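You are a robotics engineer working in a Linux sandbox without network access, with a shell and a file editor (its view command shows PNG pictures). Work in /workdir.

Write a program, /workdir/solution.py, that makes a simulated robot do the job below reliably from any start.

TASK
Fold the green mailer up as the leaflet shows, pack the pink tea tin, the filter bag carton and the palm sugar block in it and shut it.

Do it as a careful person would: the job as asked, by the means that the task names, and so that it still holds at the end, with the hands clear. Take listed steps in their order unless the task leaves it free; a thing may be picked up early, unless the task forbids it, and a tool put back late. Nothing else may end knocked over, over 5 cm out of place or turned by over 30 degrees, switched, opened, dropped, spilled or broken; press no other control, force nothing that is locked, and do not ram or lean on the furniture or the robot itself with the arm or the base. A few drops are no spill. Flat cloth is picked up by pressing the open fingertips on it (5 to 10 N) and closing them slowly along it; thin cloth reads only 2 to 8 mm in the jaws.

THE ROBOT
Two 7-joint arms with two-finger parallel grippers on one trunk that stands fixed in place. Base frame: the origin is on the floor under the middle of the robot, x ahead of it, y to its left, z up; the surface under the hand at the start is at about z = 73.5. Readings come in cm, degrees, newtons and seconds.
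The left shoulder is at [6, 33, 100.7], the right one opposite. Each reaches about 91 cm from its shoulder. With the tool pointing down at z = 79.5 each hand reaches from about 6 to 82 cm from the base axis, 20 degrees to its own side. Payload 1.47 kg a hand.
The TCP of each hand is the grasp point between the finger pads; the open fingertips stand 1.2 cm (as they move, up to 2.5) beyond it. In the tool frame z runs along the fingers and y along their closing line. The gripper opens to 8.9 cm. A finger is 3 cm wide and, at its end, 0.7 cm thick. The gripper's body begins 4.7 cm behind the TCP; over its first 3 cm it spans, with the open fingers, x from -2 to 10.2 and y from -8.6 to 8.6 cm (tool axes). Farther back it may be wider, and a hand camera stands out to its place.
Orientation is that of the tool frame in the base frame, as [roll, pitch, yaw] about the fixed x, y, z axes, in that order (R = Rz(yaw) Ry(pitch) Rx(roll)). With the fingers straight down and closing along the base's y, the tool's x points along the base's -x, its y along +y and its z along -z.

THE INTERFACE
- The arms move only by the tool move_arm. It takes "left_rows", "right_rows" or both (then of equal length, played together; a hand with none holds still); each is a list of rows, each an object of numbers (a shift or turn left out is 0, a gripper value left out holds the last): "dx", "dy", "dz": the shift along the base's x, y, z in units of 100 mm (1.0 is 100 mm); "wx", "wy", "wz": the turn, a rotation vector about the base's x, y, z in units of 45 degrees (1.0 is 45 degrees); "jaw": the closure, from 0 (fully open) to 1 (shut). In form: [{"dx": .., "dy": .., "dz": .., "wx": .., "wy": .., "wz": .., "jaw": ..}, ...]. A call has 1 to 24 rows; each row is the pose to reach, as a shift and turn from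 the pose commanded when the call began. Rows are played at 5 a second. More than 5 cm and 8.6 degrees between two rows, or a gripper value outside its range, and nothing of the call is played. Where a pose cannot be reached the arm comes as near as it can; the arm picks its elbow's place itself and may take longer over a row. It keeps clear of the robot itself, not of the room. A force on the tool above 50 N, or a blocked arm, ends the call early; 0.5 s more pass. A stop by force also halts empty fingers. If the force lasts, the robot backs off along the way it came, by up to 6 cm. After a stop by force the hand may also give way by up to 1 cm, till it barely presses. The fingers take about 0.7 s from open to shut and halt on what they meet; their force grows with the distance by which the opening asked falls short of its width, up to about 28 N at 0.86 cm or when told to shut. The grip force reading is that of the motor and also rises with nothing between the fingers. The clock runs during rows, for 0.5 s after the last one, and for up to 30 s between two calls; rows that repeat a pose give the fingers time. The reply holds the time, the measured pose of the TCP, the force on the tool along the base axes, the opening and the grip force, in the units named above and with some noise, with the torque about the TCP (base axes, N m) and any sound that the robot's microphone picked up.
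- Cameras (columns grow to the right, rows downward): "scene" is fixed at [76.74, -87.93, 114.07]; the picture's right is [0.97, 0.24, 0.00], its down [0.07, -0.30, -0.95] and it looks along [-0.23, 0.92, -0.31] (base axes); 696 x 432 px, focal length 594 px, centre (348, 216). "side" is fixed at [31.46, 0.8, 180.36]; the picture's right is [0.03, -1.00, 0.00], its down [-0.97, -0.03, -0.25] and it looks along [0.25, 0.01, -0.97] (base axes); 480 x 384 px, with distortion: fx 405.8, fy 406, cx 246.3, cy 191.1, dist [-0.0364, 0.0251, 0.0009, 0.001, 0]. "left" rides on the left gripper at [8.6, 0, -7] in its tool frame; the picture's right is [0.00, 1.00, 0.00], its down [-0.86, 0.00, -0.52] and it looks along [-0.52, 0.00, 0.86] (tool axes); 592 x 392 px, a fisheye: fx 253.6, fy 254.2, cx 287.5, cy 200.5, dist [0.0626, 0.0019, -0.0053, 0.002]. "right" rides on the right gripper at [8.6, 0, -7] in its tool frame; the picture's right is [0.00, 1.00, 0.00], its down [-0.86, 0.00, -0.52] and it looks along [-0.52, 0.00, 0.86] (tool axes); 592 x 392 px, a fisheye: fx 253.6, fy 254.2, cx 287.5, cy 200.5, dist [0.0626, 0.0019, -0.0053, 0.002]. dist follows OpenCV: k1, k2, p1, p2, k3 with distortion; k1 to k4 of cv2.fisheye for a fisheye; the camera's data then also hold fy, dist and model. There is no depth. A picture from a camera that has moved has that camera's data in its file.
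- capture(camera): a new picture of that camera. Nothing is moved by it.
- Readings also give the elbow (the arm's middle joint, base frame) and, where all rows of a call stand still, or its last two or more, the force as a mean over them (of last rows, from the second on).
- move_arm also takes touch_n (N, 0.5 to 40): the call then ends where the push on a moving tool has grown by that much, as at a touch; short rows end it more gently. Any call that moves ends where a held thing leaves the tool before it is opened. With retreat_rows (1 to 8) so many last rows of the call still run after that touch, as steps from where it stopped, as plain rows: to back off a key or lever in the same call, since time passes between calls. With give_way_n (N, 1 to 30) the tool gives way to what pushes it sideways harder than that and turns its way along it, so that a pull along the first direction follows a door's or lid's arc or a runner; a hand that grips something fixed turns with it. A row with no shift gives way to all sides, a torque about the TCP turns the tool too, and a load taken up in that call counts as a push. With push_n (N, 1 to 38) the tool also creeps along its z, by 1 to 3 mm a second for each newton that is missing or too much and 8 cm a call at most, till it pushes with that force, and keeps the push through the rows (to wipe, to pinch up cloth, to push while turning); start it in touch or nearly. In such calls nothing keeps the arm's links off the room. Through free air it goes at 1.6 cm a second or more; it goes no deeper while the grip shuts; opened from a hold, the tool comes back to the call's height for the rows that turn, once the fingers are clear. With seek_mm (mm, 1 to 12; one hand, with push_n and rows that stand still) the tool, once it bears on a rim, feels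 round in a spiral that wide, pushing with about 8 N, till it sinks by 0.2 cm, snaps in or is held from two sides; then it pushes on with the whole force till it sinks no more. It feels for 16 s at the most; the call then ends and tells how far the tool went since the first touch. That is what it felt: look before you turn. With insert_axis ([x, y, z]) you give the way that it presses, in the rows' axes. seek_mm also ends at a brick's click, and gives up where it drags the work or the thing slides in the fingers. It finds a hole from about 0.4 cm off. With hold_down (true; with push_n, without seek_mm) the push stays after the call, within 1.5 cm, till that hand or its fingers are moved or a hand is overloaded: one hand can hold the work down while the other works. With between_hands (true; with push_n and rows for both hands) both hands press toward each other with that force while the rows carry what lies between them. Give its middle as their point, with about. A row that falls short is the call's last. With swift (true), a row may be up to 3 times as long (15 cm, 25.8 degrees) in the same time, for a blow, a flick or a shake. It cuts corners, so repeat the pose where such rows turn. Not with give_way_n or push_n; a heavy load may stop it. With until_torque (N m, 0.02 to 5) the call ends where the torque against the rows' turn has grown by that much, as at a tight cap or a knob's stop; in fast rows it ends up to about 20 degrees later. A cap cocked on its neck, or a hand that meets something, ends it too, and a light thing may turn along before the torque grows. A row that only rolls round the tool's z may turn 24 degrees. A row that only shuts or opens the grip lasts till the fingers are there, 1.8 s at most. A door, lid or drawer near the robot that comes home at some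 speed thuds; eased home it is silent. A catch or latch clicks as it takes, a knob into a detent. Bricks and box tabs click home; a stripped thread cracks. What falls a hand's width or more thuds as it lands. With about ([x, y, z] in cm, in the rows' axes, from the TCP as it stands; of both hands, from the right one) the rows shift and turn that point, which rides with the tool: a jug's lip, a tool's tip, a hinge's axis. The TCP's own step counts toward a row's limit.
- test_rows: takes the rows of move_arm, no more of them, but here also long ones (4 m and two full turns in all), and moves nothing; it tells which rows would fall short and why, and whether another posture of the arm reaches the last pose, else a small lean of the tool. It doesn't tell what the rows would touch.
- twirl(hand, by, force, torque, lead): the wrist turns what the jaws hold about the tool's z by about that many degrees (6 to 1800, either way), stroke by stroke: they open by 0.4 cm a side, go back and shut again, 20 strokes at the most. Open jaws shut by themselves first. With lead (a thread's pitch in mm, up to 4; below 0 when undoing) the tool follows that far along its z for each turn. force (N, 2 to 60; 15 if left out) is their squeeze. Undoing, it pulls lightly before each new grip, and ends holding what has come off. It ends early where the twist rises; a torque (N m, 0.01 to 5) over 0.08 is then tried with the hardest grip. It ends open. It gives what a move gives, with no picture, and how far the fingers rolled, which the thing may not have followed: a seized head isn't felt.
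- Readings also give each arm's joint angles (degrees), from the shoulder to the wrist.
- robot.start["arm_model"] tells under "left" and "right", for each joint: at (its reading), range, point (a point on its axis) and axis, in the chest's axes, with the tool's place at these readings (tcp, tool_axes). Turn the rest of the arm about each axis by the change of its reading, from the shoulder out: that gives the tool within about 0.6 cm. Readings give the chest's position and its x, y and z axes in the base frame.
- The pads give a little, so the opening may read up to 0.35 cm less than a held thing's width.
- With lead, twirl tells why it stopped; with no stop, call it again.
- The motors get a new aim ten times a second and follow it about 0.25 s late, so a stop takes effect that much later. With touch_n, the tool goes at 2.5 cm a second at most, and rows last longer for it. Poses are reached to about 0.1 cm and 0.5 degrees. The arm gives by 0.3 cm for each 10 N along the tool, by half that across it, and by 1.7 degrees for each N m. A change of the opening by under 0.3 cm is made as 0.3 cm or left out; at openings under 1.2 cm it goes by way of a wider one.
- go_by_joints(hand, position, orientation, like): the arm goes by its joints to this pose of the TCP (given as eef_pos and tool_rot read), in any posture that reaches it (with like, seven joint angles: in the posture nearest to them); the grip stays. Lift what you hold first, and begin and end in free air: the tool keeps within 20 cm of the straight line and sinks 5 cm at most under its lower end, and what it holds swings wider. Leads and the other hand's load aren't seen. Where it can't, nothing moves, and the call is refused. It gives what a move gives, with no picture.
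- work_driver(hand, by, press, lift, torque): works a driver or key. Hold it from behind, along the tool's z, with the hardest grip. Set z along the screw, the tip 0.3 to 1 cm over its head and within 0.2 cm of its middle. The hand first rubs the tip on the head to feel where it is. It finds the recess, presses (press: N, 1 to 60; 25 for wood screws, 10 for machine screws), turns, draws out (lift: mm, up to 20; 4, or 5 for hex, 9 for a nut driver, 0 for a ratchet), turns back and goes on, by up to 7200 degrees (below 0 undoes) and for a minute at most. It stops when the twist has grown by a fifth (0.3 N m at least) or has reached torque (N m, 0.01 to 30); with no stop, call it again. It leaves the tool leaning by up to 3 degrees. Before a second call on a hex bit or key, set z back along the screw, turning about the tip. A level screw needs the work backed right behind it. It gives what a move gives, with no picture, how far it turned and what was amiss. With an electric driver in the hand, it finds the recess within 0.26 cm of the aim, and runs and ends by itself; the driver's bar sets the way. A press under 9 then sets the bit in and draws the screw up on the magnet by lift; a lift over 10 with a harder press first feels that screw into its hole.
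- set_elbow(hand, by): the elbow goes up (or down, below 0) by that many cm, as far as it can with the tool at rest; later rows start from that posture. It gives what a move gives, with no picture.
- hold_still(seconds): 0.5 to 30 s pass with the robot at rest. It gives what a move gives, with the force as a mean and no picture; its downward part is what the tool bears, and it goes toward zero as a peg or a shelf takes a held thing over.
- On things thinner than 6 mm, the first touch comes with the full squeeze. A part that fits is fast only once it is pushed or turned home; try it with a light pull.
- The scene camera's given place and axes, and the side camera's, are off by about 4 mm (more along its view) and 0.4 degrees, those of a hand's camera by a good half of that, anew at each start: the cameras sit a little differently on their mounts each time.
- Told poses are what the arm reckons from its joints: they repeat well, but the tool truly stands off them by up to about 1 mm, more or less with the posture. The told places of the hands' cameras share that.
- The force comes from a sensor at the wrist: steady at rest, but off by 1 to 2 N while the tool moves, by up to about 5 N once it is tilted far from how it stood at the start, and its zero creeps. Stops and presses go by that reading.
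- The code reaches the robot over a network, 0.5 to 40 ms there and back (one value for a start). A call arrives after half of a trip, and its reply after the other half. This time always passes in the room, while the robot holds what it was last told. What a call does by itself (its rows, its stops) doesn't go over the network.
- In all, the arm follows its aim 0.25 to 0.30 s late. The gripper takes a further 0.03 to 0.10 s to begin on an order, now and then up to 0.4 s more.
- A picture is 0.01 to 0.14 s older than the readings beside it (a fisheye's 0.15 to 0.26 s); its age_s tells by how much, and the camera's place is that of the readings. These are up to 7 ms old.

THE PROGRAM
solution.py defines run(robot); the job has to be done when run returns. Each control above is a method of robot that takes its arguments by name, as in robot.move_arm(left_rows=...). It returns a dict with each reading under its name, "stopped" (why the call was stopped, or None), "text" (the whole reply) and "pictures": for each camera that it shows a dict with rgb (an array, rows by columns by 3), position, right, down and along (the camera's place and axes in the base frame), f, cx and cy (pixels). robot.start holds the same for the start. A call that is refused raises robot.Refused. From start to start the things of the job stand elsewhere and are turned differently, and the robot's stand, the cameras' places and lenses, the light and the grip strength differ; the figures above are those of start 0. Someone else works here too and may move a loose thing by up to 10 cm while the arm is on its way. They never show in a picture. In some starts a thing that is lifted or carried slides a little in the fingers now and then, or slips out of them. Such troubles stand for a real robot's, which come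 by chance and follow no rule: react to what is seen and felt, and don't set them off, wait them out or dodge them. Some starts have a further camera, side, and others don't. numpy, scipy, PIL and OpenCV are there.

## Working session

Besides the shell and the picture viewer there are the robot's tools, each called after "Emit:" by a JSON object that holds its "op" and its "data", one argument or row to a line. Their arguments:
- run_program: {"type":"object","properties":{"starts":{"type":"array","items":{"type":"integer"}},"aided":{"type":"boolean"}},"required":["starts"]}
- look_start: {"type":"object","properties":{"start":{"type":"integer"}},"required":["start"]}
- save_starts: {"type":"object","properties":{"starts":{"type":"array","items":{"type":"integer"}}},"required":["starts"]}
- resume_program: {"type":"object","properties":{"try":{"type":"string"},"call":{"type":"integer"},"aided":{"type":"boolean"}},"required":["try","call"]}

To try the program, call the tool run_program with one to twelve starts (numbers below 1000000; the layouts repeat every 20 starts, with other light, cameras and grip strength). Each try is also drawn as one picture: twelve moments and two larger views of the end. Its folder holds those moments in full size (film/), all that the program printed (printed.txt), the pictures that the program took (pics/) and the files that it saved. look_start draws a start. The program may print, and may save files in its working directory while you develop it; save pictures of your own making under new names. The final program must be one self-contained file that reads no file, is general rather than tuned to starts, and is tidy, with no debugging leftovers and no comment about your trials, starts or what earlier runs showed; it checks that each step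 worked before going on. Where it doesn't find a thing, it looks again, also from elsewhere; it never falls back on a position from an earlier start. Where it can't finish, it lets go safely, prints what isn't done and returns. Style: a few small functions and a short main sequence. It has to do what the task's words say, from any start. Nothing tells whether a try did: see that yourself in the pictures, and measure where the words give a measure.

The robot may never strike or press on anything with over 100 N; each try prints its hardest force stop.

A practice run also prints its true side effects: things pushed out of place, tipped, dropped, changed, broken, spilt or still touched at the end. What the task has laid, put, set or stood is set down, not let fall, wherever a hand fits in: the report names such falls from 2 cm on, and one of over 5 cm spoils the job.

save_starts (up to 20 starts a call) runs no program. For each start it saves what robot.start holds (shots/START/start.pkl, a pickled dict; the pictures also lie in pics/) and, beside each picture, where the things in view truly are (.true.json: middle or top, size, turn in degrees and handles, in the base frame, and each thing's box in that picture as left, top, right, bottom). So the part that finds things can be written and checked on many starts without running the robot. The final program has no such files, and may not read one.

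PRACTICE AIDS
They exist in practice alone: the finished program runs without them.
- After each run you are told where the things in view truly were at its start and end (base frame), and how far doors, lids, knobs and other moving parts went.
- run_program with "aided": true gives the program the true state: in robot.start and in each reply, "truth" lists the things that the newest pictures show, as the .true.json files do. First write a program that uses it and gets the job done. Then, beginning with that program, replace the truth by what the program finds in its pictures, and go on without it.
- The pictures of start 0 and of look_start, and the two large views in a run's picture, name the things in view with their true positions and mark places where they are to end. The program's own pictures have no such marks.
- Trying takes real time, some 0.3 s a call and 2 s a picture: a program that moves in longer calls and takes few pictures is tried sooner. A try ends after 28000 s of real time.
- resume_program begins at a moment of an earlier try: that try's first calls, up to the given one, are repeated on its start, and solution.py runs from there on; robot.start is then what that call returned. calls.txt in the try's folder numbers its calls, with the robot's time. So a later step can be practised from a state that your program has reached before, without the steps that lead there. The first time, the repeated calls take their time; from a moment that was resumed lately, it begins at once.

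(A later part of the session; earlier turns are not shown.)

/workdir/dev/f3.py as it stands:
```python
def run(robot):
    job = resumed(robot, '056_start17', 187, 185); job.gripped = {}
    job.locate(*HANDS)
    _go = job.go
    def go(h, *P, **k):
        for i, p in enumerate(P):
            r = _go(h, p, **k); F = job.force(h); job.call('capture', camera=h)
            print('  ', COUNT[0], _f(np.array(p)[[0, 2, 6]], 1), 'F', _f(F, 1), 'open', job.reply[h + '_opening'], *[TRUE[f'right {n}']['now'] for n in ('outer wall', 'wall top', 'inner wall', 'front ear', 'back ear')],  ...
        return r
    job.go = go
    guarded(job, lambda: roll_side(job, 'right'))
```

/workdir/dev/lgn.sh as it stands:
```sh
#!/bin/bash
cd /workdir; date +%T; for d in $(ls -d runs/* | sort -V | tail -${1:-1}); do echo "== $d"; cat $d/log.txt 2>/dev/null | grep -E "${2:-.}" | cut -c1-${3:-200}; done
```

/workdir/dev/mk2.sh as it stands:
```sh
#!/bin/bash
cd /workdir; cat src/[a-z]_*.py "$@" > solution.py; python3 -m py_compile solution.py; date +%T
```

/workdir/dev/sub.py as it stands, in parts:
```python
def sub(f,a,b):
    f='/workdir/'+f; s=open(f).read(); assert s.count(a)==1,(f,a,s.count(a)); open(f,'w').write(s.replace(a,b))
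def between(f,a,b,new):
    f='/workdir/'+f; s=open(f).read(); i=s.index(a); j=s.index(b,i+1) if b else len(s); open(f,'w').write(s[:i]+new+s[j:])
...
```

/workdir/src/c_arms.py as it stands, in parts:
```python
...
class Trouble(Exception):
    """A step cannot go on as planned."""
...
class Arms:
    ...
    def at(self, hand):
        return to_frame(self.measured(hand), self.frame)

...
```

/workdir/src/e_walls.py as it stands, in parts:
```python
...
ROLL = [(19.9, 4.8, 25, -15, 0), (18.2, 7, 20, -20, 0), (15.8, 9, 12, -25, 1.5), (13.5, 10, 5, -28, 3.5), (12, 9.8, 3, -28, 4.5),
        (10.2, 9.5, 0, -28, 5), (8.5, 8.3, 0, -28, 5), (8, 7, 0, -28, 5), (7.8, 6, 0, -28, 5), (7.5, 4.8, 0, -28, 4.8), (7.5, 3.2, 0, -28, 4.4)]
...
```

```bash
cd /workdir; cat src/f_pack.py src/g_lid.py; dev/lgn.sh 2; ls runs/057_start17 runs/057_start17/pics; cat dev/mont.py dev/ov.py dev/sub.py
```

```text
# ---------------------------------------------------------------- packing

def seek(job, name):
    """Looks for a good from over the board, then from over the rest of the table, and at last from right above it."""
    good, home = GOODS[name], np.r_[job.room['middle'], 0, job.frame[3] + 0.9]
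    for spot in (home, (home + job.frame) / 2, home + [-14, -8, 0, 0], home + [12, -8, 0, 0], job.frame):
        job.rise('right')
        job.enter('right', *to_frame(np.r_[spot[0], spot[1] + 3, 0, -90, 0, 0, 0], job.frame)[[0, 1, 3]])
        found = find_good(job.view('right'), job.mounts, good, np.r_[spot[:2], home[2:]], 24)
        if found is not None:
            return found
    raise Trouble(f'the {name} is not found')


def grasp_frame(job, good, found):
    """The good's frame with u along the jaws, the way round that suits the wrist and keeps the camera off the lid."""
    def cost(frame):
        camera = to_frame(to_base(np.array([0, -10, 0, 0, 0, 0, 0]), frame), job.frame)
        roll = wrap(frame[2] - 90 - bearing(frame[:2] - job.shoulder['right']))
        return 500 * (abs(roll) > 150) + 300 * (np.linalg.norm(camera[:2] - [12, 6]) < 9) - roll
    return min((np.r_[found[:2], found[2] + 90 * good['across'] + turn, found[3]] for turn in (0, 180)), key=cost)


def pick(job, name):
    """Grips a good from above and lifts it a little; returns the grip as a pose in the good's frame."""
    good = GOODS[name]
    width = good['size'][good['across']]
    grip = np.array([0, -good['off'], 0.7, -90, 0, -good['lean'], min(width + 2.6, OPEN)])
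    found = seek(job, name)
    frame = grasp_frame(job, good, found)
    job.enter('right', *job.within(frame, but(grip, v=6))[[0, 1, 3]], z=22)
    for pose in (but(grip, v=6, z=14, lean_v=0), but(grip, z=5)):
        job.go('right', *[job.within(frame, pose)] * 2)
        found = find_good(job.view('right'), job.mounts, good, frame, 4)
        if found is None:
            raise Trouble(f'the {name} has been moved')
        frame = np.r_[found[:2], frame[2] + wrap(2 * (found[2] + 90 * good['across'] - frame[2])) / 2, found[3]]
    job.go('right', job.within(frame, but(grip, z=3)))
    if not job.go('right', job.within(frame, grip), step=1, touch_n=6) or abs(job.grip('right') - width) > 0.5:
        raise Trouble(f'the {name} is not gripped well')
    grip = to_frame(job.aims['right'], frame)
    job.go('right', but(job.aim('right'), dz=1), but(job.aim('right'), z=5), step=2)
    return grip


def put(job, name, grip):
    """Carries the good over the side wall and sets it down in its place by touch."""
    good = GOODS[name]
    down = but(grip, du=good['slot'][0], dv=good['slot'][1], dz=CARD)
    job.go('right', but(job.aim('right'), u=28, v=-3), but(down, u=28, v=-3, z=5), but(down, u=20, v=-3, z=9.5), step=3)
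    job.locate('left')
    job.go('right', but(down, v=-1, z=9.5), but(down, v=min(down[1], 0.3), z=8), step=3)
    job.locate(*HANDS)
    job.go('right', but(down, z=6), but(down, dz=2), step=2)
    job.go('right', but(down, dz=-0.7), step=0.3, touch_n=3)
    free = but(job.at('right'), dz=0.1, dgap=0.8)
    job.go('right', free, free, but(free, z=6), but(free, z=10, v=min(free[1], 0)))


def nudge(job, good):
    """Pushes a good on toward the left wall, where the open jaws could not have set it."""
    start = np.array([good['slot'][0] + good['size'][1] / 2 + 1.4, good['slot'][1], 1.2, -90, 0, 0, 0])
    job.go('right', but(start, z=9), start, step=3)
    job.go('right', but(start, u=good['home'][0] + good['size'][1] / 2 + 0.65), step=0.5)
    job.go('right', start, but(start, z=10))


def pack(job, name):
    good, place = GOODS[name], side_place(job)
    slide(job, np.r_[place[0], min(place[1], 67 - place[0]), place[2:]])
    stand_by(job, (-20, -8, 180), (26, -4, 0))
    put(job, name, pick(job, name))
    if good['home'] != good['slot']:
        nudge(job, good)
    job.go('right', *[[good['home'][0] + 2, 0, 22, -90, 0, -10, OPEN]] * 2)
    job.locate(*HANDS)
    found = find_good(job.views[1], job.mounts, good, job.frame + [0, 0, 0, CARD], 8)
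    if found is None or np.abs(turned(found[:2] - job.frame[:2], -job.frame[2]) - good['home']).max() > 1:
        raise Trouble(f'the {name} is not in its place')


# ---------------------------------------------------------------- shutting

LID_CREASE, TUCK_CREASE, LID_LENGTH = np.array([6.0, 6.45]), np.array([6.0, 17.92]), 11.47


def tipped(pose, angle, about):
    """The pose swung forward about the line along u through the point (v, z)."""
    return swung(pose, [angle, 0, 0], np.r_[0, about])


def crease_tuck(job):
    """Grips the tuck flap and bends it forward, while the lid leans back to keep the hand upright."""
    take_sides(job, 'right', (14, 3, 0))
    shut_jaws, open_jaws = (np.array([3, 6.15, 20.1, 0, 35, 0, gap]) for gap in (0, 5))

    def bent(pose, lid, tuck):
        return tipped(tipped(pose, tuck, TUCK_CREASE), lid, LID_CREASE)
    job.go('right', but(open_jaws, du=8 * sin(35), dz=8 * cos(35)), open_jaws, shut_jaws, shut_jaws)
    job.go('right', *[bent(shut_jaws, *angles) for angles in np.linspace((0, 0), (-35, 110), 21)[1:]])
    job.wait(4)
    job.go('right', *[bent(shut_jaws, *angles) for angles in np.linspace((-35, 110), (-8, 66), 7)])
    job.go('right', *[bent(pose, -8, 66) for pose in (open_jaws, open_jaws, but(open_jaws, du=9, dz=3))], [20, 3, 24, 10, 30, -10, 0])
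    job.folds.update(tuck=61, lid=-7)
    let_go(job, 'left')


def fold_wing(job, hand):
    """Sweeps a wing of the lid round, well past square."""
    take_sides(job, hand, (22, 8, 20))

    def at(angle, back=0):
        heading = np.interp(angle, [0, 70, 155], [25, -20, -62])
        pose = [*([8.2, 6] + turned([4, 0.95 + back], -angle)), 12.3, heading, *turned([55, 0], heading), 0]
        return tipped(pose, job.folds['lid'], LID_CREASE)
    job.go(hand, *[sided(hand, pose) for pose in (but(at(0, 2.5), du=6, dz=3), at(0, 2.5), *map(at, range(0, 151, 10)), at(156), at(161))])
    job.wait(5)
    job.go(hand, *[sided(hand, pose) for pose in (*map(at, (140, 125, 110, 95, 80)), but(at(80), du=5, dz=2))])
    job.folds[f'{hand} wing'] = 88
    let_go(job, other(hand))


def over_corner(lid, gap=8.8, lean=0, tuck=None):
    """Open jaws astride the corner of lid and tuck: one finger behind the lid, the other on the tuck if its angle is given."""
    rear = LID_CREASE + turned([0.15, LID_LENGTH - 3], lid)
    if tuck:
        chord = rear - LID_CREASE - turned([0, LID_LENGTH], lid) - turned([0.15, 3], lid + tuck)
        gap, lean = np.linalg.norm(chord), bearing(chord)
    tip = rear - turned([gap / 2, 0], lean)
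    return tipped([4.5, tip[0], tip[1] + 1.55 * sin(15), 180, -15, 0, gap], lean, tip)


def shut(job):
    """Lowers the lid, curls the tuck in behind the front wall and presses the lid home."""
    stand_by(job, (-12, 2, 180), (16, -3, 0))
    job.go('right', [13, -1, 13, 0, 25, 0, OPEN])
    job.hold('right', [10.35, 0, 6.2, 0, 25, 0, OPEN], 26)
    job.confirm('left')
    job.go('left', but(over_corner(-14, lean=-10), dz=9), over_corner(-14, lean=-10))
    job.go('left', *[over_corner(lid, lean=np.interp(lid, [0, 45], [-10, 0])) for lid in range(-5, 56, 5)])
    job.go('left', *[over_corner(55, tuck=tuck) for tuck in (65, 75, 85, 95, 104, 112)])
    job.go('left', *[over_corner(lid, tuck=112) for lid in (58, 61, 64, 68)], over_corner(68, 6, 15), over_corner(72, 7))
    job.go('left', *[over_corner(lid, 7) for lid in (75, 78, 81, 84, 86, 88, 90, 91, 92)])
    job.wait(5)
    job.go('left', but(job.aim('left'), dz=1), but(job.aim('left'), dz=8), step=1)
    job.unhold('right')
    job.folds.update(lid=91, tuck=88)
    stand_by(job, (-14, -3, 180), (14, -3, 0), unsure=['lid'])
    if job.seen['lid'] < 85:
        raise Trouble('the lid is not shut')


17:46:47
== runs/056_start17
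#95 164s stand_by [53.9,10.0,0.1] q0.96 err[0.08,0.06 0.1] back=-0/0.0
#99 169s confirm [53.9,10.0,0.1] q0.92 err[0.15,0.04 0.1] LFE=-15/-20.6
#112 188s check_fold [54.1,9.6,-0.9] q0.62 err[0.16,-0.21 -0.9] back=16/12.3 lid=2/11.2 LFE=-15/-20.6
   ! 113 move_arm stopped in row 12 (left hand): the held thing left the tool; the commanded pose is now the measured one
#120 207s check_fold [53.9,9.7,-1.1] q0.94 err[0.03,0.06 -0.1] back=89/88.3
#124 214s overview [54.1,9.6,-1.0] q0.97 err[0.17,-0.00 0.0]
#128 220s confirm [54.2,9.6,-0.8] q0.88 err[0.26,0.03 0.2]
#137 239s stand_by [48.1,15.3,-90.0] q0.97 err[-0.07,0.19 -0.0]
#140 241s confirm [48.0,15.2,-90.0] q0.80 err[-0.04,0.06 -0.0]
#143 243s steady [47.8,15.1,-90.7] q0.89 err[-0.01,-0.07 -0.7] RBE=-15/-20.1
#155 275s close_side [47.8,15.1,-90.4] q0.92 err[0.00,-0.10 -0.4]
   ! 161 move_arm stopped in row 1 (left hand): the held thing left the tool; the commanded pose is now the measured one
   ! 164 move_arm heard: click, click
#171 307s stand_by [48.3,15.3,-90.8] q0.93 err[-0.18,0.54 -0.8] LT=81/89.7 LI=99/89.6
#174 309s confirm [48.7,15.1,-92.0] q0.81 err[-0.07,0.90 -2.0] LT=81/89.7 LI=99/89.6
#177 312s steady [48.7,15.1,-92.1] q0.84 err[-0.16,0.05 -0.1] LT=81/89.7 LI=99/89.6
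#187 336s close_side [48.6,15.0,-92.3] q0.77 err[-0.13,-0.02 -0.3] LT=81/89.7 LI=99/89.7 RFE=90/84.3
   TROUBLE 196 the tabs of the right wall did not click home ['guarded', 'work', 'close_side', 'roll_side']
#196 359s stop L[-4.12,-5.95,3.21] F[-0.4,-1.5,1.4] R[9.10,-2.94,9.93] F[0.8,0.4,-0.6]
== runs/057_start17
#187 336s run [48.6,14.9,-92.2] q0.89 err[-0.05,-0.02 -0.2] LT=81/89.7 LI=99/89.7 RFE=90/84.3
   190 21.7,1.4,0.0 F 1.5,0.4,-0.4 open 0.0 1.1 0.4 0.2 84.3 93.1 hold -1.3,-0.7,0.8
   193 19.9,4.8,0.0 F 1.5,0.3,-0.3 open 0.0 25.4 10.5 9.6 84.3 93.1 hold -2.5,-0.7,0.6
   195 18.2,7.0,0.0 F 1.8,0.5,-0.5 open 0.0 40.0 9.0 8.3 85.6 93.1 hold -1.7,-1.0,0.0
   197 15.8,9.0,1.5 F 0.7,0.3,-0.8 open 1.22 59.7 7.1 6.4 87.4 93.1 hold -0.9,-0.9,-0.4
   199 13.5,10.0,3.5 F 0.6,0.3,-0.6 open 3.17 78.3 6.1 5.4 88.7 93.1 hold -1.0,-1.2,-0.3
   201 12.0,9.8,4.5 F 1.5,-0.1,0.0 open 4.1 90.3 5.1 4.5 89.8 93.1 hold -0.9,-1.0,0.0
   203 10.2,9.5,5.0 F 2.8,0.2,-0.1 open 4.61 90.4 20.3 12.9 90.1 93.0 hold -3.6,-0.7,-0.3
   205 8.5,8.3,5.0 F 2.6,1.1,1.1 open 4.72 90.4 43.4 10.8 90.1 93.0 hold -3.4,-1.8,0.2
   207 8.0,7.0,5.0 F 1.2,1.1,2.7 open 4.75 90.4 70.8 10.7 90.0 93.0 hold -3.1,-2.5,0.8
   209 7.8,6.0,5.0 F 1.5,0.6,2.6 open 4.79 90.4 92.1 9.7 90.0 93.0 hold -2.0,-1.0,-1.8
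   211 7.5,4.8,4.8 F 0.0,2.3,4.9 open 4.75 90.4 99.6 14.8 90.1 92.7 hold -1.1,-0.9,-1.5
   213 7.5,3.2,4.4 F 3.1,1.2,7.5 open 4.39 90.4 99.4 53.1 90.0 91.9 hold -1.5,-2.4,0.0
   215 7.5,1.8,4.4 F 2.1,-0.6,10.7 open 4.68 90.2 99.1 60.1 89.7 90.6 hold -1.5,-2.1,-0.5
   217 7.8,1.8,3.5 F -2.0,3.0,7.9 open 4.64 90.0 99.0 60.5 89.6 89.7 hold -0.7,-2.4,-0.1
   219 8.1,1.8,3.0 F -3.2,3.2,6.2 open 4.61 89.7 98.8 61.1 89.5 89.5 hold 1.3,-2.5,-0.3
   221 8.3,1.8,2.6 F -4.5,2.5,5.9 open 4.61 89.4 98.6 61.9 89.5 89.5 hold 1.9,-2.4,-0.3
   223 8.5,1.8,2.2 F -5.3,2.3,5.4 open 4.57 89.1 98.2 62.7 89.5 89.5 hold 3.4,-2.6,-0.1
   225 8.6,1.8,1.9 F -6.3,1.6,6.4 open 4.57 89.1 98.2 62.8 89.5 89.5 hold 2.9,-2.3,-0.1
   227 8.8,1.8,1.6 F -7.2,1.3,6.3 open 4.54 89.1 98.1 62.9 89.5 89.5 hold 4.0,-2.2,0.3
   229 8.9,1.8,1.3 F -8.4,2.1,6.4 open 4.46 89.1 98.0 63.1 89.5 89.5 hold 4.8,-1.9,0.0
   231 9.0,1.8,1.1 F -8.4,0.9,6.2 open 4.46 89.1 97.9 63.3 89.5 89.5 hold 5.7,-1.5,-1.2
   233 9.0,1.8,0.0 F -8.0,0.6,7.7 open 4.46 89.1 97.7 63.4 89.5 89.5 hold 5.7,-1.8,-0.5
   235 9.0,1.8,0.0 F -7.9,0.2,8.1 open 4.46 89.1 97.6 63.6 89.5 89.5 hold 5.9,-1.5,-1.1
   237 9.0,1.8,3.0 F -8.6,-0.2,12.9 open 4.18 89.1 97.5 63.8 89.5 89.5 hold 3.8,-0.9,-1.4
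   239 9.0,1.8,3.0 F -8.6,-0.1,13.1 open 4.18 89.1 97.4 63.9 89.5 89.5 hold 4.1,-0.6,-1.3
   ! 240 move_arm stopped in row 2 (right hand): the held thing left the tool; the commanded pose is now the measured one
   242 9.0,9.5,3.0 F 1.0,0.2,-0.5 open 2.74 55.4 61.1 37.2 87.2 89.4 hold -0.3,-0.7,-0.3
   244 8.7,9.0,0.0 F 0.6,0.3,-0.7 open 0.0 53.1 62.1 37.6 87.0 89.4 hold -0.3,-0.4,-0.9
   246 8.7,7.9,0.0 F 0.8,0.4,0.3 open 0.0 51.4 70.2 41.4 86.9 89.4 hold -0.7,-0.9,0.4
   248 8.7,6.9,0.0 F 1.7,-2.4,7.0 open 0.0 50.8 74.0 43.5 86.8 89.5 hold -0.4,-0.0,-0.6
   250 9.0,10.0,0.0 F 0.4,0.3,-0.4 open 0.0 50.8 57.5 36.3 86.8 89.5 hold -0.4,-0.4,-0.8
   TROUBLE 250 the tabs of the right wall did not click home ['run', 'guarded', '<lambda>', 'roll_side']
#250 376s stop L[-4.27,-5.90,3.19] F[-0.4,-0.4,-0.8] R[9.06,-2.95,10.01] F[0.4,0.3,-0.4]
runs/057_start17:
calls.txt
film
film.png
log.txt
pics
printed.txt
solution.py
st_187.pkl

runs/057_start17/pics:
222_left.json
222_left.png
223_right.json
223_right.png
227_right.json
227_right.png
230_right.json
230_right.png
232_right.json
232_right.png
234_right.json
234_right.png
236_right.json
236_right.png
238_right.json
238_right.png
240_right.json
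240_right.png
242_right.json
242_right.png
244_right.json
244_right.png
246_right.json
246_right.png
248_right.json
248_right.png
250_right.json
250_right.png
252_right.json
252_right.png
254_right.json
254_right.png
256_right.json
256_right.png
259_right.json
259_right.png
261_right.json
261_right.png
263_right.json
263_right.png
265_right.json
265_right.png
267_right.json
267_right.png
269_right.json
269_right.png
271_right.json
271_right.png
273_right.json
273_right.png
275_right.json
275_right.png
277_right.json
277_right.png
280_right.json
280_right.png
282_right.json
282_right.png
284_right.json
284_right.png
286_right.json
286_right.png
288_right.json
288_right.png
289_scene.json
289_scene.png
290_left.json
290_left.png
291_right.json
291_right.png
import sys
from PIL import Image, ImageDraw
def mont(files,out,cols=2,scale=1.0):
    ims=[Image.open(f).convert('RGB') for f in files]
    w=int(max(i.size[0] for i in ims)*scale);h=int(max(i.size[1] for i in ims)*scale)
    rows=(len(ims)+cols-1)//cols
    M=Image.new('RGB',(w*cols,h*rows))
    for i,im in enumerate(ims):
        im=im.resize((int(im.size[0]*scale),int(im.size[1]*scale)),Image.LANCZOS)
        ImageDraw.Draw(im).text((3,3),files[i].split('/')[-1],fill=(255,255,0))
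        M.paste(im,((i%cols)*w,(i//cols)*h))
    M.save(out)
if __name__=='__main__':
    mont(sys.argv[4:],sys.argv[1],int(sys.argv[2]),float(sys.argv[3]))
"""python3 dev/ov.py RUN CALL [RUN CALL ..] : overlay the saved state of a locate on its pictures -> /tmp/m.png"""
exec(open('/workdir/dev/v1.py').read())
import os
def load(run,c):
    S=pickle.load(open(glob.glob(f'/workdir/runs/{run}/st_{int(c):03d}.pkl')[0],'rb')); S['views']=[View(*a) for a in S['shots']]; return S
def drawn(S,st):
    row=[]
    for v,a in zip(S['views'],S['shots']):
        im=overlay(v,st,a[1]['rgb']); im[np.isnan(v.green)]//=2; im[np.isnan(v.green),0]+=60
        dr=[v.pixels(f,st[v.hand]) for f in mailer(st,v.eye)]
        idx,n,w,off=outline_edges(v.green,dr,3)
        for p,o in zip(np.vstack(dr)[idx],off): cv2.circle(im,tuple(int(round(x)) for x in p),2,(0,255,255) if abs(o)<2.5 else (255,0,255),-1)
        row.append(im)
    return np.hstack(row+[np.zeros_like(row[0])]*(2-len(row)))
if __name__=='__main__':
    a=sys.argv[1:]; out=[]
    for d,c in zip(a[::2],a[1::2]): S=load(d,c); out.append(drawn(S,S['seen']))
    cv2.imwrite('/tmp/m.png',np.vstack(out))
def sub(f,a,b):
    f='/workdir/'+f; s=open(f).read(); assert s.count(a)==1,(f,a,s.count(a)); open(f,'w').write(s.replace(a,b))
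def between(f,a,b,new):
    f='/workdir/'+f; s=open(f).read(); i=s.index(a); j=s.index(b,i+1) if b else len(s); open(f,'w').write(s[:i]+new+s[j:])
A,B,C,D,E,F,G,H=['src/'+n+'.py' for n in 'a_geom b_see c_arms d_cage e_walls f_pack g_lid h_main'.split()]
```

```bash
cd /workdir; P=runs/057_start17/pics; python3 dev/mont.py /tmp/m2.png 3 0.9 $P/242_right.png $P/246_right.png $P/248_right.png $P/250_right.png $P/252_right.png $P/273_right.png
```

```text
(no output)
```

View /tmp/m2.png

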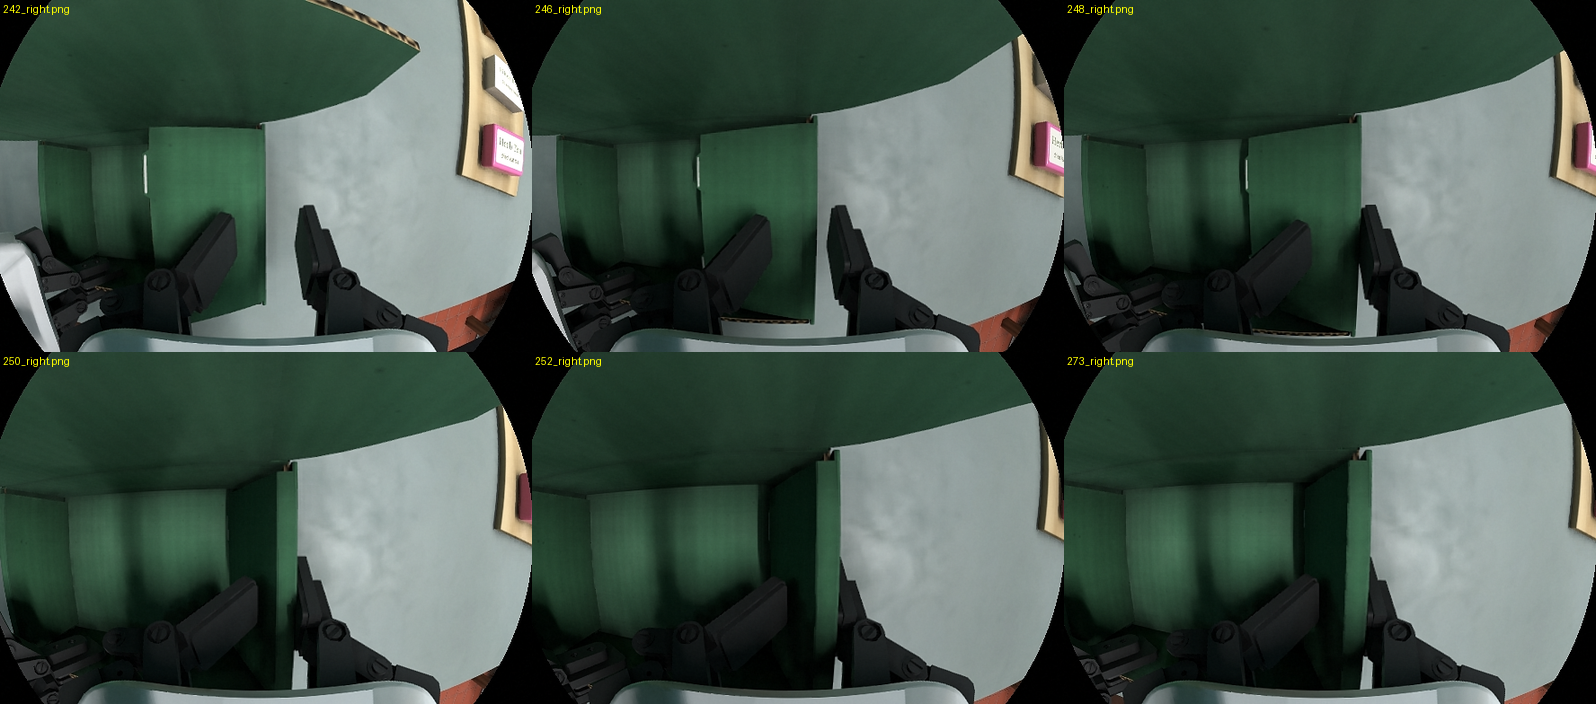

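```bash
cd /workdir; P=runs/057_start17/pics; python3 dev/mont.py /tmp/m2.png 4 0.66 $P/223_right.png $P/227_right.png $P/230_right.png $P/232_right.png $P/234_right.png $P/236_right.png $P/238_right.png $P/240_right.png $P/280_right.png $P/282_right.png $P/286_right.png $P/291_right.png; ls runs/056_start17/pics | grep png | tr '\n' ' '
```

```text
117_left.png 118_right.png 122_left.png 136_left.png 137_right.png 146_left.png 147_right.png 150_left.png 151_right.png 155_left.png 156_right.png 165_left.png 166_right.png 168_left.png 169_right.png 171_left.png 172_right.png 186_left.png 187_right.png 204_left.png 205_right.png 207_left.png 208_right.png 210_left.png 211_right.png 221_left.png 222_right.png 233_scene.png 234_left.png 235_right.png 
```

View /tmp/m2.png

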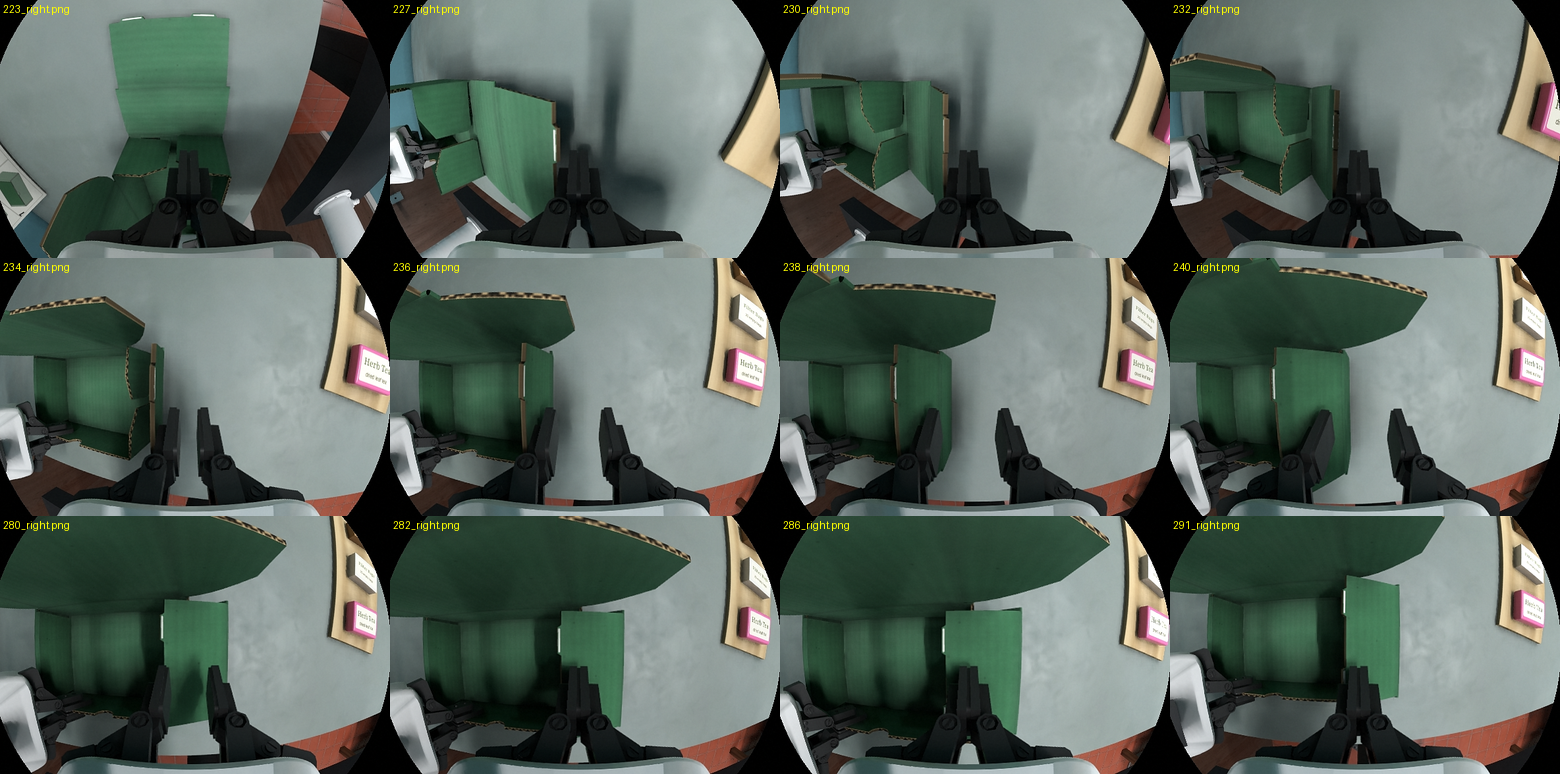

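```bash
cd /workdir
cat > /tmp/e.py <<'E'
exec(open('/workdir/dev/sub.py').read())
between(E,"ROLL = [","\n\n\ndef grip_front","""ROLL_OVER = [(19.9, 4.8, 25, -15), (18.2, 7, 20, -20), (15.2, 9, 12, -25), (12, 10, 5), (9.8, 9.9, 3), (7.7, 9.6), (5.8, 8.9), (4, 8.2)]
ROLL_ASTRIDE = [(4.6, 8.2, 2.2), (5.7, 8.2, 4.2), (6.8, 8.2, 5.8), (7.25, 8, 5.8)]
ROLL_DOWN = [(7.2, 7.2, 5.6), (7.35, 6, 5.2), (7.7, 4.6, 4.4), (8, 3.2, 3.6), (8.2, 1.8, 3)]""")
between(E,"    job.go(hand, *[at(*point) for point in ROLL[:7]]","    job.go(hand, at(8.97, 1.8, gap=3), at(8.97","""    job.go(hand, *[at(*point) for point in ROLL_OVER], step=1.5)
    job.go(hand, *[at(u, z, gap=gap) for u, z, gap in ROLL_ASTRIDE], step=0.6)
    if not job.go(hand, *[at(u, z, gap=gap) for u, z, gap in ROLL_DOWN], step=0.7, touch_n=25):
        raise Trouble('the inner wall does not go down')
    job.heard = ''
    job.go(hand, *[at(min(9.575 - gap / 2, 9), 1.8, gap=gap) for gap in (2.6, 2.2, 1.9, 1.6, 1.3, 1.1, 0, 0)], step=1)
""")
E
python3 /tmp/e.py; dev/mk2.sh dev/spy.py dev/f3.py
```

```text
17:49:10
```

Emit:
{"op": "resume_program", "data": {
  "try": "056_start17",
  "call": 183,
  "aided": true
}}

```text
start 17: the program ran to its end; ended at 397 s after 74 calls; force stops 0; side effects: mailer front is still touched; picture: runs/058_start17/film.png
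truly, at the start (base frame, cm): green mailer middle [57.2, 8.1, 73.6], turned -132.0 degrees; pink tea tin middle [52.8, -23.8, 75.4], turned -101.0 degrees; green mailer inside top [57.5, 7.8, 73.8], turned -132.0 degrees; filter bag carton middle [61.5, -26.1, 75.3], turned -110.0 degrees; palm sugar block middle [70.2, -28.5, 75.3], turned -102.0 degrees; green mailer front wall middle [50.5, 14.1, 73.6], turned to 0.0 degrees (shut 90.0, open 0.0); green mailer right front ear middle [42.8, 5.5, 73.6], turned to -0.0 degrees (shut 90.0, open 0.0); green mailer right outer wall middle [48.8, -1.2, 73.6], turned to -0.0 degrees (shut 90.0, open 0.0); green mailer right wall top middle [46.5, -3.8, 73.6], turned to 0.0 degrees (shut 90.0, open 0.0); green mailer left front ear middle [58.4, 22.7, 73.6], turned to -0.0 degrees (shut 90.0, open 0.0); green mailer right inner wall middle [44.2, -6.3, 73.6], turned to 0.0 degrees (shut 90.0, open 0.0); green mailer left outer wall middle [65.6, 17.4, 73.6], turned to -0.0 degrees (shut 90.0, open 0.0); green mailer back wall middle [63.9, 2.0, 73.6], turned to -0.0 degrees (shut 90.0, open 0.0); green mailer right back ear middle [56.0, -6.5, 73.6], turned to 0.0 degrees (shut 90.0, open 0.0); green mailer left wall top middle [67.9, 19.9, 73.6], turned to 0.0 degrees (shut 90.0, open 0.0); green mailer left back ear middle [71.6, 10.7, 73.6], turned to 0.0 degrees (shut 90.0, open 0.0)
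truly, at the end (base frame, cm): green mailer middle [48.5, 14.9, 73.7], turned -92.0 degrees; pink tea tin middle [52.8, -23.8, 75.4], turned -101.0 degrees; green mailer inside top [48.9, 14.9, 73.9], turned -92.0 degrees; filter bag carton middle [61.5, -26.1, 75.3], turned -110.0 degrees; palm sugar block middle [70.2, -28.5, 75.3], turned -102.0 degrees; green mailer front wall middle [42.6, 15.2, 76.9], turned to 89.8 degrees (shut 90.0, open 0.0); green mailer right inner wall middle [48.1, 4.5, 81.1], turned to 36.4 degrees (shut 90.0, open 0.0); green mailer left wall top middle [48.9, 24.0, 80.0], turned to 89.7 degrees (shut 90.0, open 0.0); green mailer left inner wall middle [48.9, 23.6, 76.9], turned to 89.7 degrees (shut 90.0, open 0.0); green mailer left outer wall middle [48.9, 24.3, 76.8], turned to 89.6 degrees (shut 90.0, open 0.0); green mailer right wall top middle [48.0, 1.8, 79.1], turned to 58.3 degrees (shut 90.0, open 0.0); green mailer right front ear middle [44.9, 5.9, 76.8], turned to 86.7 degrees (shut 90.0, open 0.0); green mailer left back ear middle [52.3, 23.8, 76.7], turned to 89.5 degrees (shut 90.0, open 0.0); green mailer right outer wall middle [48.1, 3.6, 76.3], turned to 51.2 degrees (shut 90.0, open 0.0); green mailer right lid wing middle [54.5, 4.2, 85.9], turned to -1.3 degrees (shut 90.0, open 0.0); green mailer right back ear middle [51.5, 5.8, 76.9], turned to 89.6 degrees (shut 90.0, open 0.0)
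truly, parts that move: green mailer front wall turns from 90 (shut) to 0 (open) degrees: 0 at the start, 0 to 90 on the way, 89.8 at the end; green mailer right front ear turns from 90 (shut) to 0 (open) degrees: -0 at the start, -0 to 90.7 on the way, 86.7 at the end; green mailer right outer wall turns from 90 (shut) to 0 (open) degrees: -0 at the start, -0 to 90.5 on the way, 51.2 at the end; green mailer right wall top turns from 90 (shut) to 0 (open) degrees: 0 at the start, 0 to 99.2 on the way, 58.3 at the end; green mailer left front ear turns from 90 (shut) to 0 (open) degrees: -0 at the start, -0 to 89.5 on the way, 89.5 at the end; green mailer right inner wall turns from 90 (shut) to 0 (open) degrees: 0 at the start, 0 to 63.2 on the way, 36.4 at the end; green mailer left outer wall turns from 90 (shut) to 0 (open) degrees: -0 at the start, -0 to 89.6 on the way, 89.6 at the end; green mailer back wall turns from 90 (shut) to 0 (open) degrees: -0 at the start, -0 to 88 on the way, 88 at the end
```

```bash
cd /workdir; dev/lgn.sh 1
```

```text
17:51:11
== runs/058_start17
#187 336s run [48.6,15.0,-92.1] q0.87 err[-0.05,-0.01 -0.1] LT=81/89.7 LI=99/89.7 RFE=90/84.3
   190 21.7,1.4,0.0 F 0.5,-0.1,-0.8 open 0.0 1.5 0.5 0.3 84.3 93.0 hold -0.8,-0.8,-1.2
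   193 19.9,4.8,0.0 F 1.8,-0.2,-0.6 open 0.0 25.9 10.4 9.5 84.3 93.0 hold -2.5,-0.7,-0.7
   195 18.2,7.0,0.0 F 1.2,0.6,-0.8 open 0.0 40.1 9.2 8.4 85.6 93.0 hold -1.5,-0.8,0.0
   197 15.2,9.0,0.0 F 1.9,0.4,-0.9 open 0.0 59.3 7.5 6.8 87.4 93.0 hold -1.4,-0.7,-0.7
   199 12.0,10.0,0.0 F 1.5,0.1,-0.2 open 0.0 77.8 6.2 5.5 88.7 93.0 hold -1.3,-0.5,-0.4
   201 9.8,9.9,0.0 F 1.6,-0.0,-0.3 open 0.0 90.4 5.8 4.7 90.0 93.0 hold -1.4,-0.9,-0.5
   203 7.7,9.6,0.0 F 4.4,0.4,-0.1 open 0.0 90.5 24.7 12.9 90.2 93.0 hold -3.9,-0.7,-1.0
   205 5.8,8.9,0.0 F 2.0,-0.1,1.0 open 0.0 90.4 57.4 10.9 90.1 93.0 hold -2.4,-0.1,-1.3
   207 4.0,8.2,0.0 F 1.2,-0.4,1.4 open 0.0 90.4 71.2 10.1 90.0 93.0 hold -1.4,-0.6,-0.3
   209 4.6,8.2,2.2 F 0.3,0.8,0.9 open 1.91 90.3 72.7 9.8 89.8 93.0 hold -0.5,-1.1,0.1
   211 5.7,8.2,4.2 F 0.1,0.0,0.9 open 3.92 86.3 77.0 9.5 89.3 93.0 hold -0.4,-0.4,-1.4
   213 6.8,8.2,5.8 F 0.5,0.0,0.9 open 5.51 83.6 80.4 9.2 89.1 93.0 hold 0.1,-0.3,-1.4
   215 7.2,8.0,5.8 F -0.1,0.3,0.6 open 5.51 79.8 84.9 9.2 88.8 93.0 hold 0.1,-0.2,-0.2
   217 7.2,7.2,5.6 F 0.8,-0.6,3.4 open 5.26 78.3 93.2 8.8 88.7 93.0 hold 0.1,-0.7,-0.7
   219 7.3,6.0,5.2 F 0.7,0.0,2.2 open 4.79 82.3 92.4 6.0 89.0 92.5 hold -0.6,-1.1,-0.5
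   221 7.7,4.6,4.4 F -1.4,2.6,7.0 open 4.28 90.4 99.0 28.5 90.7 91.8 hold -0.7,-1.8,-0.1
   223 8.0,3.2,3.6 F -0.6,4.2,10.7 open 3.67 90.4 99.2 51.0 90.0 90.8 hold -0.4,-1.0,-0.5
   225 8.2,1.8,3.0 F -0.6,4.0,20.7 open 3.24 90.3 98.9 60.2 89.9 90.1 hold -0.3,-1.0,-0.7
   227 8.3,1.8,2.6 F -1.4,3.8,20.5 open 3.24 90.3 98.9 60.2 89.8 89.8 hold -0.2,-1.9,-0.7
   229 8.5,1.8,2.2 F -3.6,4.9,19.5 open 3.24 90.3 98.9 60.2 89.8 89.8 hold 0.4,-1.9,-0.1
   231 8.6,1.8,1.9 F -5.6,5.6,18.9 open 3.24 90.2 98.9 60.4 89.8 89.8 hold 0.8,-1.6,0.3
   233 8.8,1.8,1.6 F -6.4,5.5,18.5 open 3.2 89.6 98.3 61.9 89.5 89.5 hold 1.3,-1.5,0.5
   235 8.9,1.8,1.3 F -9.0,6.0,17.5 open 3.17 89.1 98.0 63.0 89.5 89.5 hold 1.8,-1.3,0.9
   237 9.0,1.8,1.1 F -8.0,4.7,18.2 open 3.17 89.1 98.0 63.1 89.5 89.5 hold 2.5,-1.5,0.3
   239 9.0,1.8,0.0 F -7.6,3.8,20.0 open 3.17 89.1 98.0 63.1 89.5 89.5 hold 2.9,-1.4,0.4
   241 9.0,1.8,0.0 F -7.7,3.9,20.1 open 3.17 89.1 98.0 63.1 89.5 89.5 hold 3.0,-1.6,0.4
   ! 242 move_arm stopped in row 1 (right hand): the held thing left the tool; the commanded pose is now the measured one
   244 9.0,1.8,3.0 F -9.9,1.8,18.0 open 3.2 89.1 97.8 63.2 89.5 89.5 hold 1.9,-0.5,0.8
   246 9.0,1.8,3.0 F -9.6,1.6,18.1 open 3.2 89.1 97.8 63.2 89.5 89.5 hold 1.9,-0.5,0.9
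   248 9.0,9.5,3.0 F 0.7,0.1,-0.1 open 2.92 56.5 62.4 37.7 87.2 89.3 hold 0.5,-0.4,3.0
   250 8.7,9.0,0.0 F 0.6,-0.3,-0.2 open 0.0 53.8 64.9 38.4 87.0 89.3 hold -0.1,-0.2,3.1
   252 8.7,7.9,0.0 F 0.2,-0.3,0.2 open 0.0 51.0 73.5 43.0 86.7 89.3 hold 0.1,-0.4,2.8
   254 8.7,6.9,0.0 F 2.2,-2.2,8.2 open 0.0 51.1 74.1 43.4 86.8 89.5 hold -1.3,1.2,-0.5
   256 9.0,10.0,0.0 F 0.2,0.5,-0.7 open 0.0 51.2 58.3 36.4 86.7 89.6 hold -0.6,-0.7,0.1
   TROUBLE 256 the tabs of the right wall did not click home ['run', 'guarded', '<lambda>', 'roll_side']
#256 397s stop L[-4.25,-5.92,3.21] F[-0.6,-0.7,0.1] R[9.11,-2.98,9.89] F[0.2,0.5,-0.7]
```

```bash
cd /workdir
cat > /tmp/e.py <<'E'
exec(open('/workdir/dev/sub.py').read())
between(E,"ROLL_OVER = [","\n\n\ndef grip_front","""ROLL_OVER = [(19.9, 4.8, 25, -15), (18.2, 7, 20, -20), (15.2, 9, 12, -25), (12, 10, 5), (9.8, 9.9, 3), (7.7, 9.6), (6, 8.9), (4.9, 8.3)]
ROLL_ASTRIDE = [(5.5, 8.2, 2.2), (6.5, 8.2, 4.4), (7.4, 8.2, 6.2), (8.05, 8.1, 7.2), (8.05, 7, 7.2)]
ROLL_DOWN = [(8, 6.2, 6.8), (7.45, 5.8, 5.2), (7.5, 4.6, 4.9), (7.5, 3.2, 4.8), (7.5, 1.8, 4.7)]""")
sub(E,"""    job.go(hand, *[at(min(9.575 - gap / 2, 9), 1.8, gap=gap) for gap in (2.6, 2.2, 1.9, 1.6, 1.3, 1.1, 0, 0)], step=1)
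""","""    job.go(hand, *[at(min(9.575 - gap / 2, 9), 2, gap=gap) for gap in (4, 3.4, 2.8, 2.3, 1.8, 1.3, 0)], step=0.06)
""")
E
python3 /tmp/e.py; dev/mk2.sh dev/spy.py dev/f3.py
```

```text
17:52:59
```

Emit:
{"op": "resume_program", "data": {
  "try": "056_start17",
  "call": 183,
  "aided": true
}}

```text
start 17: the program ran to its end; ended at 390 s after 73 calls; force stops 0; side effects: mailer front is still touched; picture: runs/059_start17/film.png
truly, at the start (base frame, cm): green mailer middle [57.2, 8.1, 73.6], turned -132.0 degrees; pink tea tin middle [52.8, -23.8, 75.4], turned -101.0 degrees; green mailer inside top [57.5, 7.8, 73.8], turned -132.0 degrees; filter bag carton middle [61.5, -26.1, 75.3], turned -110.0 degrees; palm sugar block middle [70.2, -28.5, 75.3], turned -102.0 degrees; green mailer front wall middle [50.5, 14.1, 73.6], turned to 0.0 degrees (shut 90.0, open 0.0); green mailer right front ear middle [42.8, 5.5, 73.6], turned to -0.0 degrees (shut 90.0, open 0.0); green mailer right outer wall middle [48.8, -1.2, 73.6], turned to -0.0 degrees (shut 90.0, open 0.0); green mailer right wall top middle [46.5, -3.8, 73.6], turned to 0.0 degrees (shut 90.0, open 0.0); green mailer left front ear middle [58.4, 22.7, 73.6], turned to -0.0 degrees (shut 90.0, open 0.0); green mailer right inner wall middle [44.2, -6.3, 73.6], turned to 0.0 degrees (shut 90.0, open 0.0); green mailer left outer wall middle [65.6, 17.4, 73.6], turned to -0.0 degrees (shut 90.0, open 0.0); green mailer back wall middle [63.9, 2.0, 73.6], turned to -0.0 degrees (shut 90.0, open 0.0); green mailer right back ear middle [56.0, -6.5, 73.6], turned to 0.0 degrees (shut 90.0, open 0.0); green mailer left wall top middle [67.9, 19.9, 73.6], turned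 to 0.0 degrees (shut 90.0, open 0.0); green mailer left back ear middle [71.6, 10.7, 73.6], turned to 0.0 degrees (shut 90.0, open 0.0)
truly, at the end (base frame, cm): green mailer middle [48.6, 15.0, 73.7], turned -92.0 degrees; pink tea tin middle [52.8, -23.8, 75.4], turned -101.0 degrees; green mailer inside top [49.0, 15.0, 73.8], turned -92.0 degrees; filter bag carton middle [61.5, -26.1, 75.3], turned -110.0 degrees; palm sugar block middle [70.2, -28.5, 75.3], turned -102.0 degrees; green mailer front wall middle [42.7, 15.2, 76.8], turned to 89.7 degrees (shut 90.0, open 0.0); green mailer right wall top middle [48.2, 6.0, 80.0], turned to 80.5 degrees (shut 90.0, open 0.0); green mailer left wall top middle [48.9, 24.0, 80.0], turned to 89.6 degrees (shut 90.0, open 0.0); green mailer left inner wall middle [48.9, 23.6, 76.9], turned to 89.7 degrees (shut 90.0, open 0.0); green mailer left outer wall middle [48.9, 24.3, 76.8], turned to 89.6 degrees (shut 90.0, open 0.0); green mailer right front ear middle [44.9, 6.1, 76.7], turned to 89.5 degrees (shut 90.0, open 0.0); green mailer right inner wall middle [48.2, 6.4, 77.0], turned to 98.8 degrees (shut 90.0, open 0.0); green mailer right outer wall middle [48.2, 5.6, 76.9], turned to 89.6 degrees (shut 90.0, open 0.0); green mailer left back ear middle [52.2, 23.9, 76.7], turned to 89.5 degrees (shut 90.0, open 0.0); green mailer right lid wing middle [54.4, 4.2, 85.8], turned to -1.4 degrees (shut 90.0, open 0.0); green mailer right back ear middle [51.5, 5.9, 76.7], turned to 89.5 degrees (shut 90.0, open 0.0)
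truly, parts that move: green mailer front wall turns from 90 (shut) to 0 (open) degrees: 0 at the start, 0 to 90 on the way, 89.7 at the end; green mailer right front ear turns from 90 (shut) to 0 (open) degrees: -0 at the start, -0 to 90.2 on the way, 89.5 at the end; green mailer right outer wall turns from 90 (shut) to 0 (open) degrees: -0 at the start, -0 to 90.5 on the way, 89.6 at the end; green mailer right wall top turns from 90 (shut) to 0 (open) degrees: 0 at the start, 0 to 98.2 on the way, 80.5 at the end; green mailer left front ear turns from 90 (shut) to 0 (open) degrees: -0 at the start, -0 to 89.5 on the way, 89.5 at the end; green mailer right inner wall turns from 90 (shut) to 0 (open) degrees: 0 at the start, 0 to 106.1 on the way, 98.8 at the end; green mailer left outer wall turns from 90 (shut) to 0 (open) degrees: -0 at the start, -0 to 89.6 on the way, 89.6 at the end; green mailer back wall turns from 90 (shut) to 0 (open) degrees: -0 at the start, -0 to 88 on the way, 88 at the end
```

```bash
cd /workdir; dev/lgn.sh 1 | tail -n +8
```

```text
   199 12.0,10.0,0.0 F 0.5,0.8,-0.1 open 0.0 77.9 6.1 5.5 88.7 93.0 hold -0.8,-0.2,0.5
   201 9.8,9.9,0.0 F 1.5,0.3,-0.4 open 0.0 90.4 5.8 4.7 90.0 93.0 hold -1.3,-0.8,0.2
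   203 7.7,9.6,0.0 F 4.3,0.5,0.1 open 0.0 90.5 24.5 12.8 90.2 93.0 hold -3.7,-0.7,-0.6
   205 6.0,8.9,0.0 F 2.6,0.3,1.0 open 0.0 90.4 55.2 10.6 90.1 93.0 hold -3.2,-0.6,0.9
   207 4.9,8.3,0.0 F 1.3,-0.3,1.6 open 0.0 90.4 68.2 10.3 90.0 93.0 hold -2.2,-1.2,0.6
   209 5.5,8.2,2.2 F 0.3,-0.1,0.9 open 1.87 88.6 72.8 10.1 89.4 93.0 hold -0.4,-0.8,-0.5
   211 6.5,8.2,4.4 F -0.4,-0.8,0.5 open 4.03 88.0 74.3 9.6 89.4 93.0 hold -0.4,-0.2,-0.6
   213 7.4,8.2,6.2 F 0.5,-0.3,1.1 open 5.87 86.7 75.8 9.3 89.3 93.0 hold -0.6,-1.2,2.0
   215 8.1,8.1,7.2 F -0.1,0.4,0.8 open 6.91 85.5 78.7 8.9 89.2 93.0 hold -0.3,-0.7,1.2
   217 8.1,7.0,7.2 F 0.5,0.0,0.9 open 6.88 85.4 90.2 9.1 89.2 93.0 hold -0.3,-0.4,-1.5
   219 8.0,6.2,6.8 F -0.1,-0.3,2.6 open 6.52 85.0 92.5 14.6 89.2 93.0 hold 0.1,-0.3,0.1
   221 7.5,5.8,5.2 F 1.5,-1.1,3.5 open 4.93 85.4 88.7 25.1 89.2 92.9 hold -0.1,-0.0,-0.8
   ! 222 move_arm stopped in row 2 (right hand): the held thing left the tool; the commanded pose is now the measured one
   224 7.5,4.6,4.9 F -0.2,1.0,1.7 open 4.43 88.6 98.1 29.7 89.4 91.8 hold -0.1,-0.9,-1.1
   226 7.5,3.2,4.8 F -0.3,-0.2,1.6 open 4.43 88.7 98.2 41.8 89.5 90.1 hold -0.1,-1.5,0.5
   228 7.5,1.8,4.7 F -1.4,0.6,-0.4 open 4.46 88.8 98.1 49.4 89.5 89.6 hold 0.6,-1.3,0.3
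   ! 229 move_arm stopped in row 4 (right hand): the held thing left the tool; the commanded pose is now the measured one
   ! 230 move_arm stopped in row 1 (right hand): the held thing left the tool; the commanded pose is now the measured one
   232 7.6,2.0,4.0 F 0.9,0.0,-0.6 open 3.67 88.9 98.1 54.5 89.5 89.5 hold -1.0,-0.7,-0.7
   234 7.9,2.0,3.4 F 0.1,-0.3,-0.7 open 3.1 89.0 98.2 59.6 89.5 89.5 hold -0.4,-0.3,-0.6
   236 8.2,2.0,2.8 F -2.2,-0.7,-0.5 open 2.74 89.1 97.7 63.4 89.5 89.5 hold 1.8,-0.2,-0.4
   238 8.4,2.0,2.3 F -3.6,-0.1,0.7 open 2.48 89.0 90.7 73.0 89.5 89.5 hold 2.4,-0.0,0.1
   240 8.7,2.0,1.8 F -2.8,-0.9,0.9 open 1.94 89.1 78.5 90.9 89.5 89.5 hold 2.6,0.2,-0.2
   242 8.9,2.0,1.3 F -3.7,-0.3,1.2 open 1.48 89.5 71.3 102.9 89.5 89.5 hold 2.8,0.2,-0.2
   244 9.0,2.0,0.0 F -2.3,-1.0,1.2 open 0.94 89.8 74.1 106.1 89.6 89.6 hold 2.1,-0.3,0.3
   ! 245 move_arm heard: click, click
   246 9.0,1.8,3.0 F 0.7,-0.5,-0.5 open 2.74 89.6 80.3 98.9 89.5 89.5 hold -0.7,-1.0,-0.7
   248 9.0,1.8,3.0 F 0.4,-0.6,-0.5 open 2.74 89.6 80.3 98.9 89.5 89.5 hold -0.8,-0.8,-0.9
   250 9.0,9.5,3.0 F 0.3,0.5,-0.4 open 2.74 89.6 80.3 98.9 89.5 89.5 hold -0.4,-0.8,-0.9
   252 8.7,9.0,0.0 F 0.2,0.2,-0.7 open 0.0 89.6 80.3 98.9 89.5 89.5 hold -0.3,-0.8,-0.7
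   254 8.7,7.9,0.0 F 0.4,0.1,-0.5 open 0.0 89.6 80.3 98.9 89.5 89.5 hold -0.7,-0.9,-0.8
   256 8.7,6.9,0.0 F 1.8,-2.7,8.3 open 0.0 90.4 80.4 98.8 90.0 90.0 hold -1.0,-0.2,-1.9
   258 9.0,10.0,0.0 F 0.6,0.2,-0.4 open 0.0 89.6 80.5 98.8 89.5 89.5 hold -0.6,-0.6,-1.4
```

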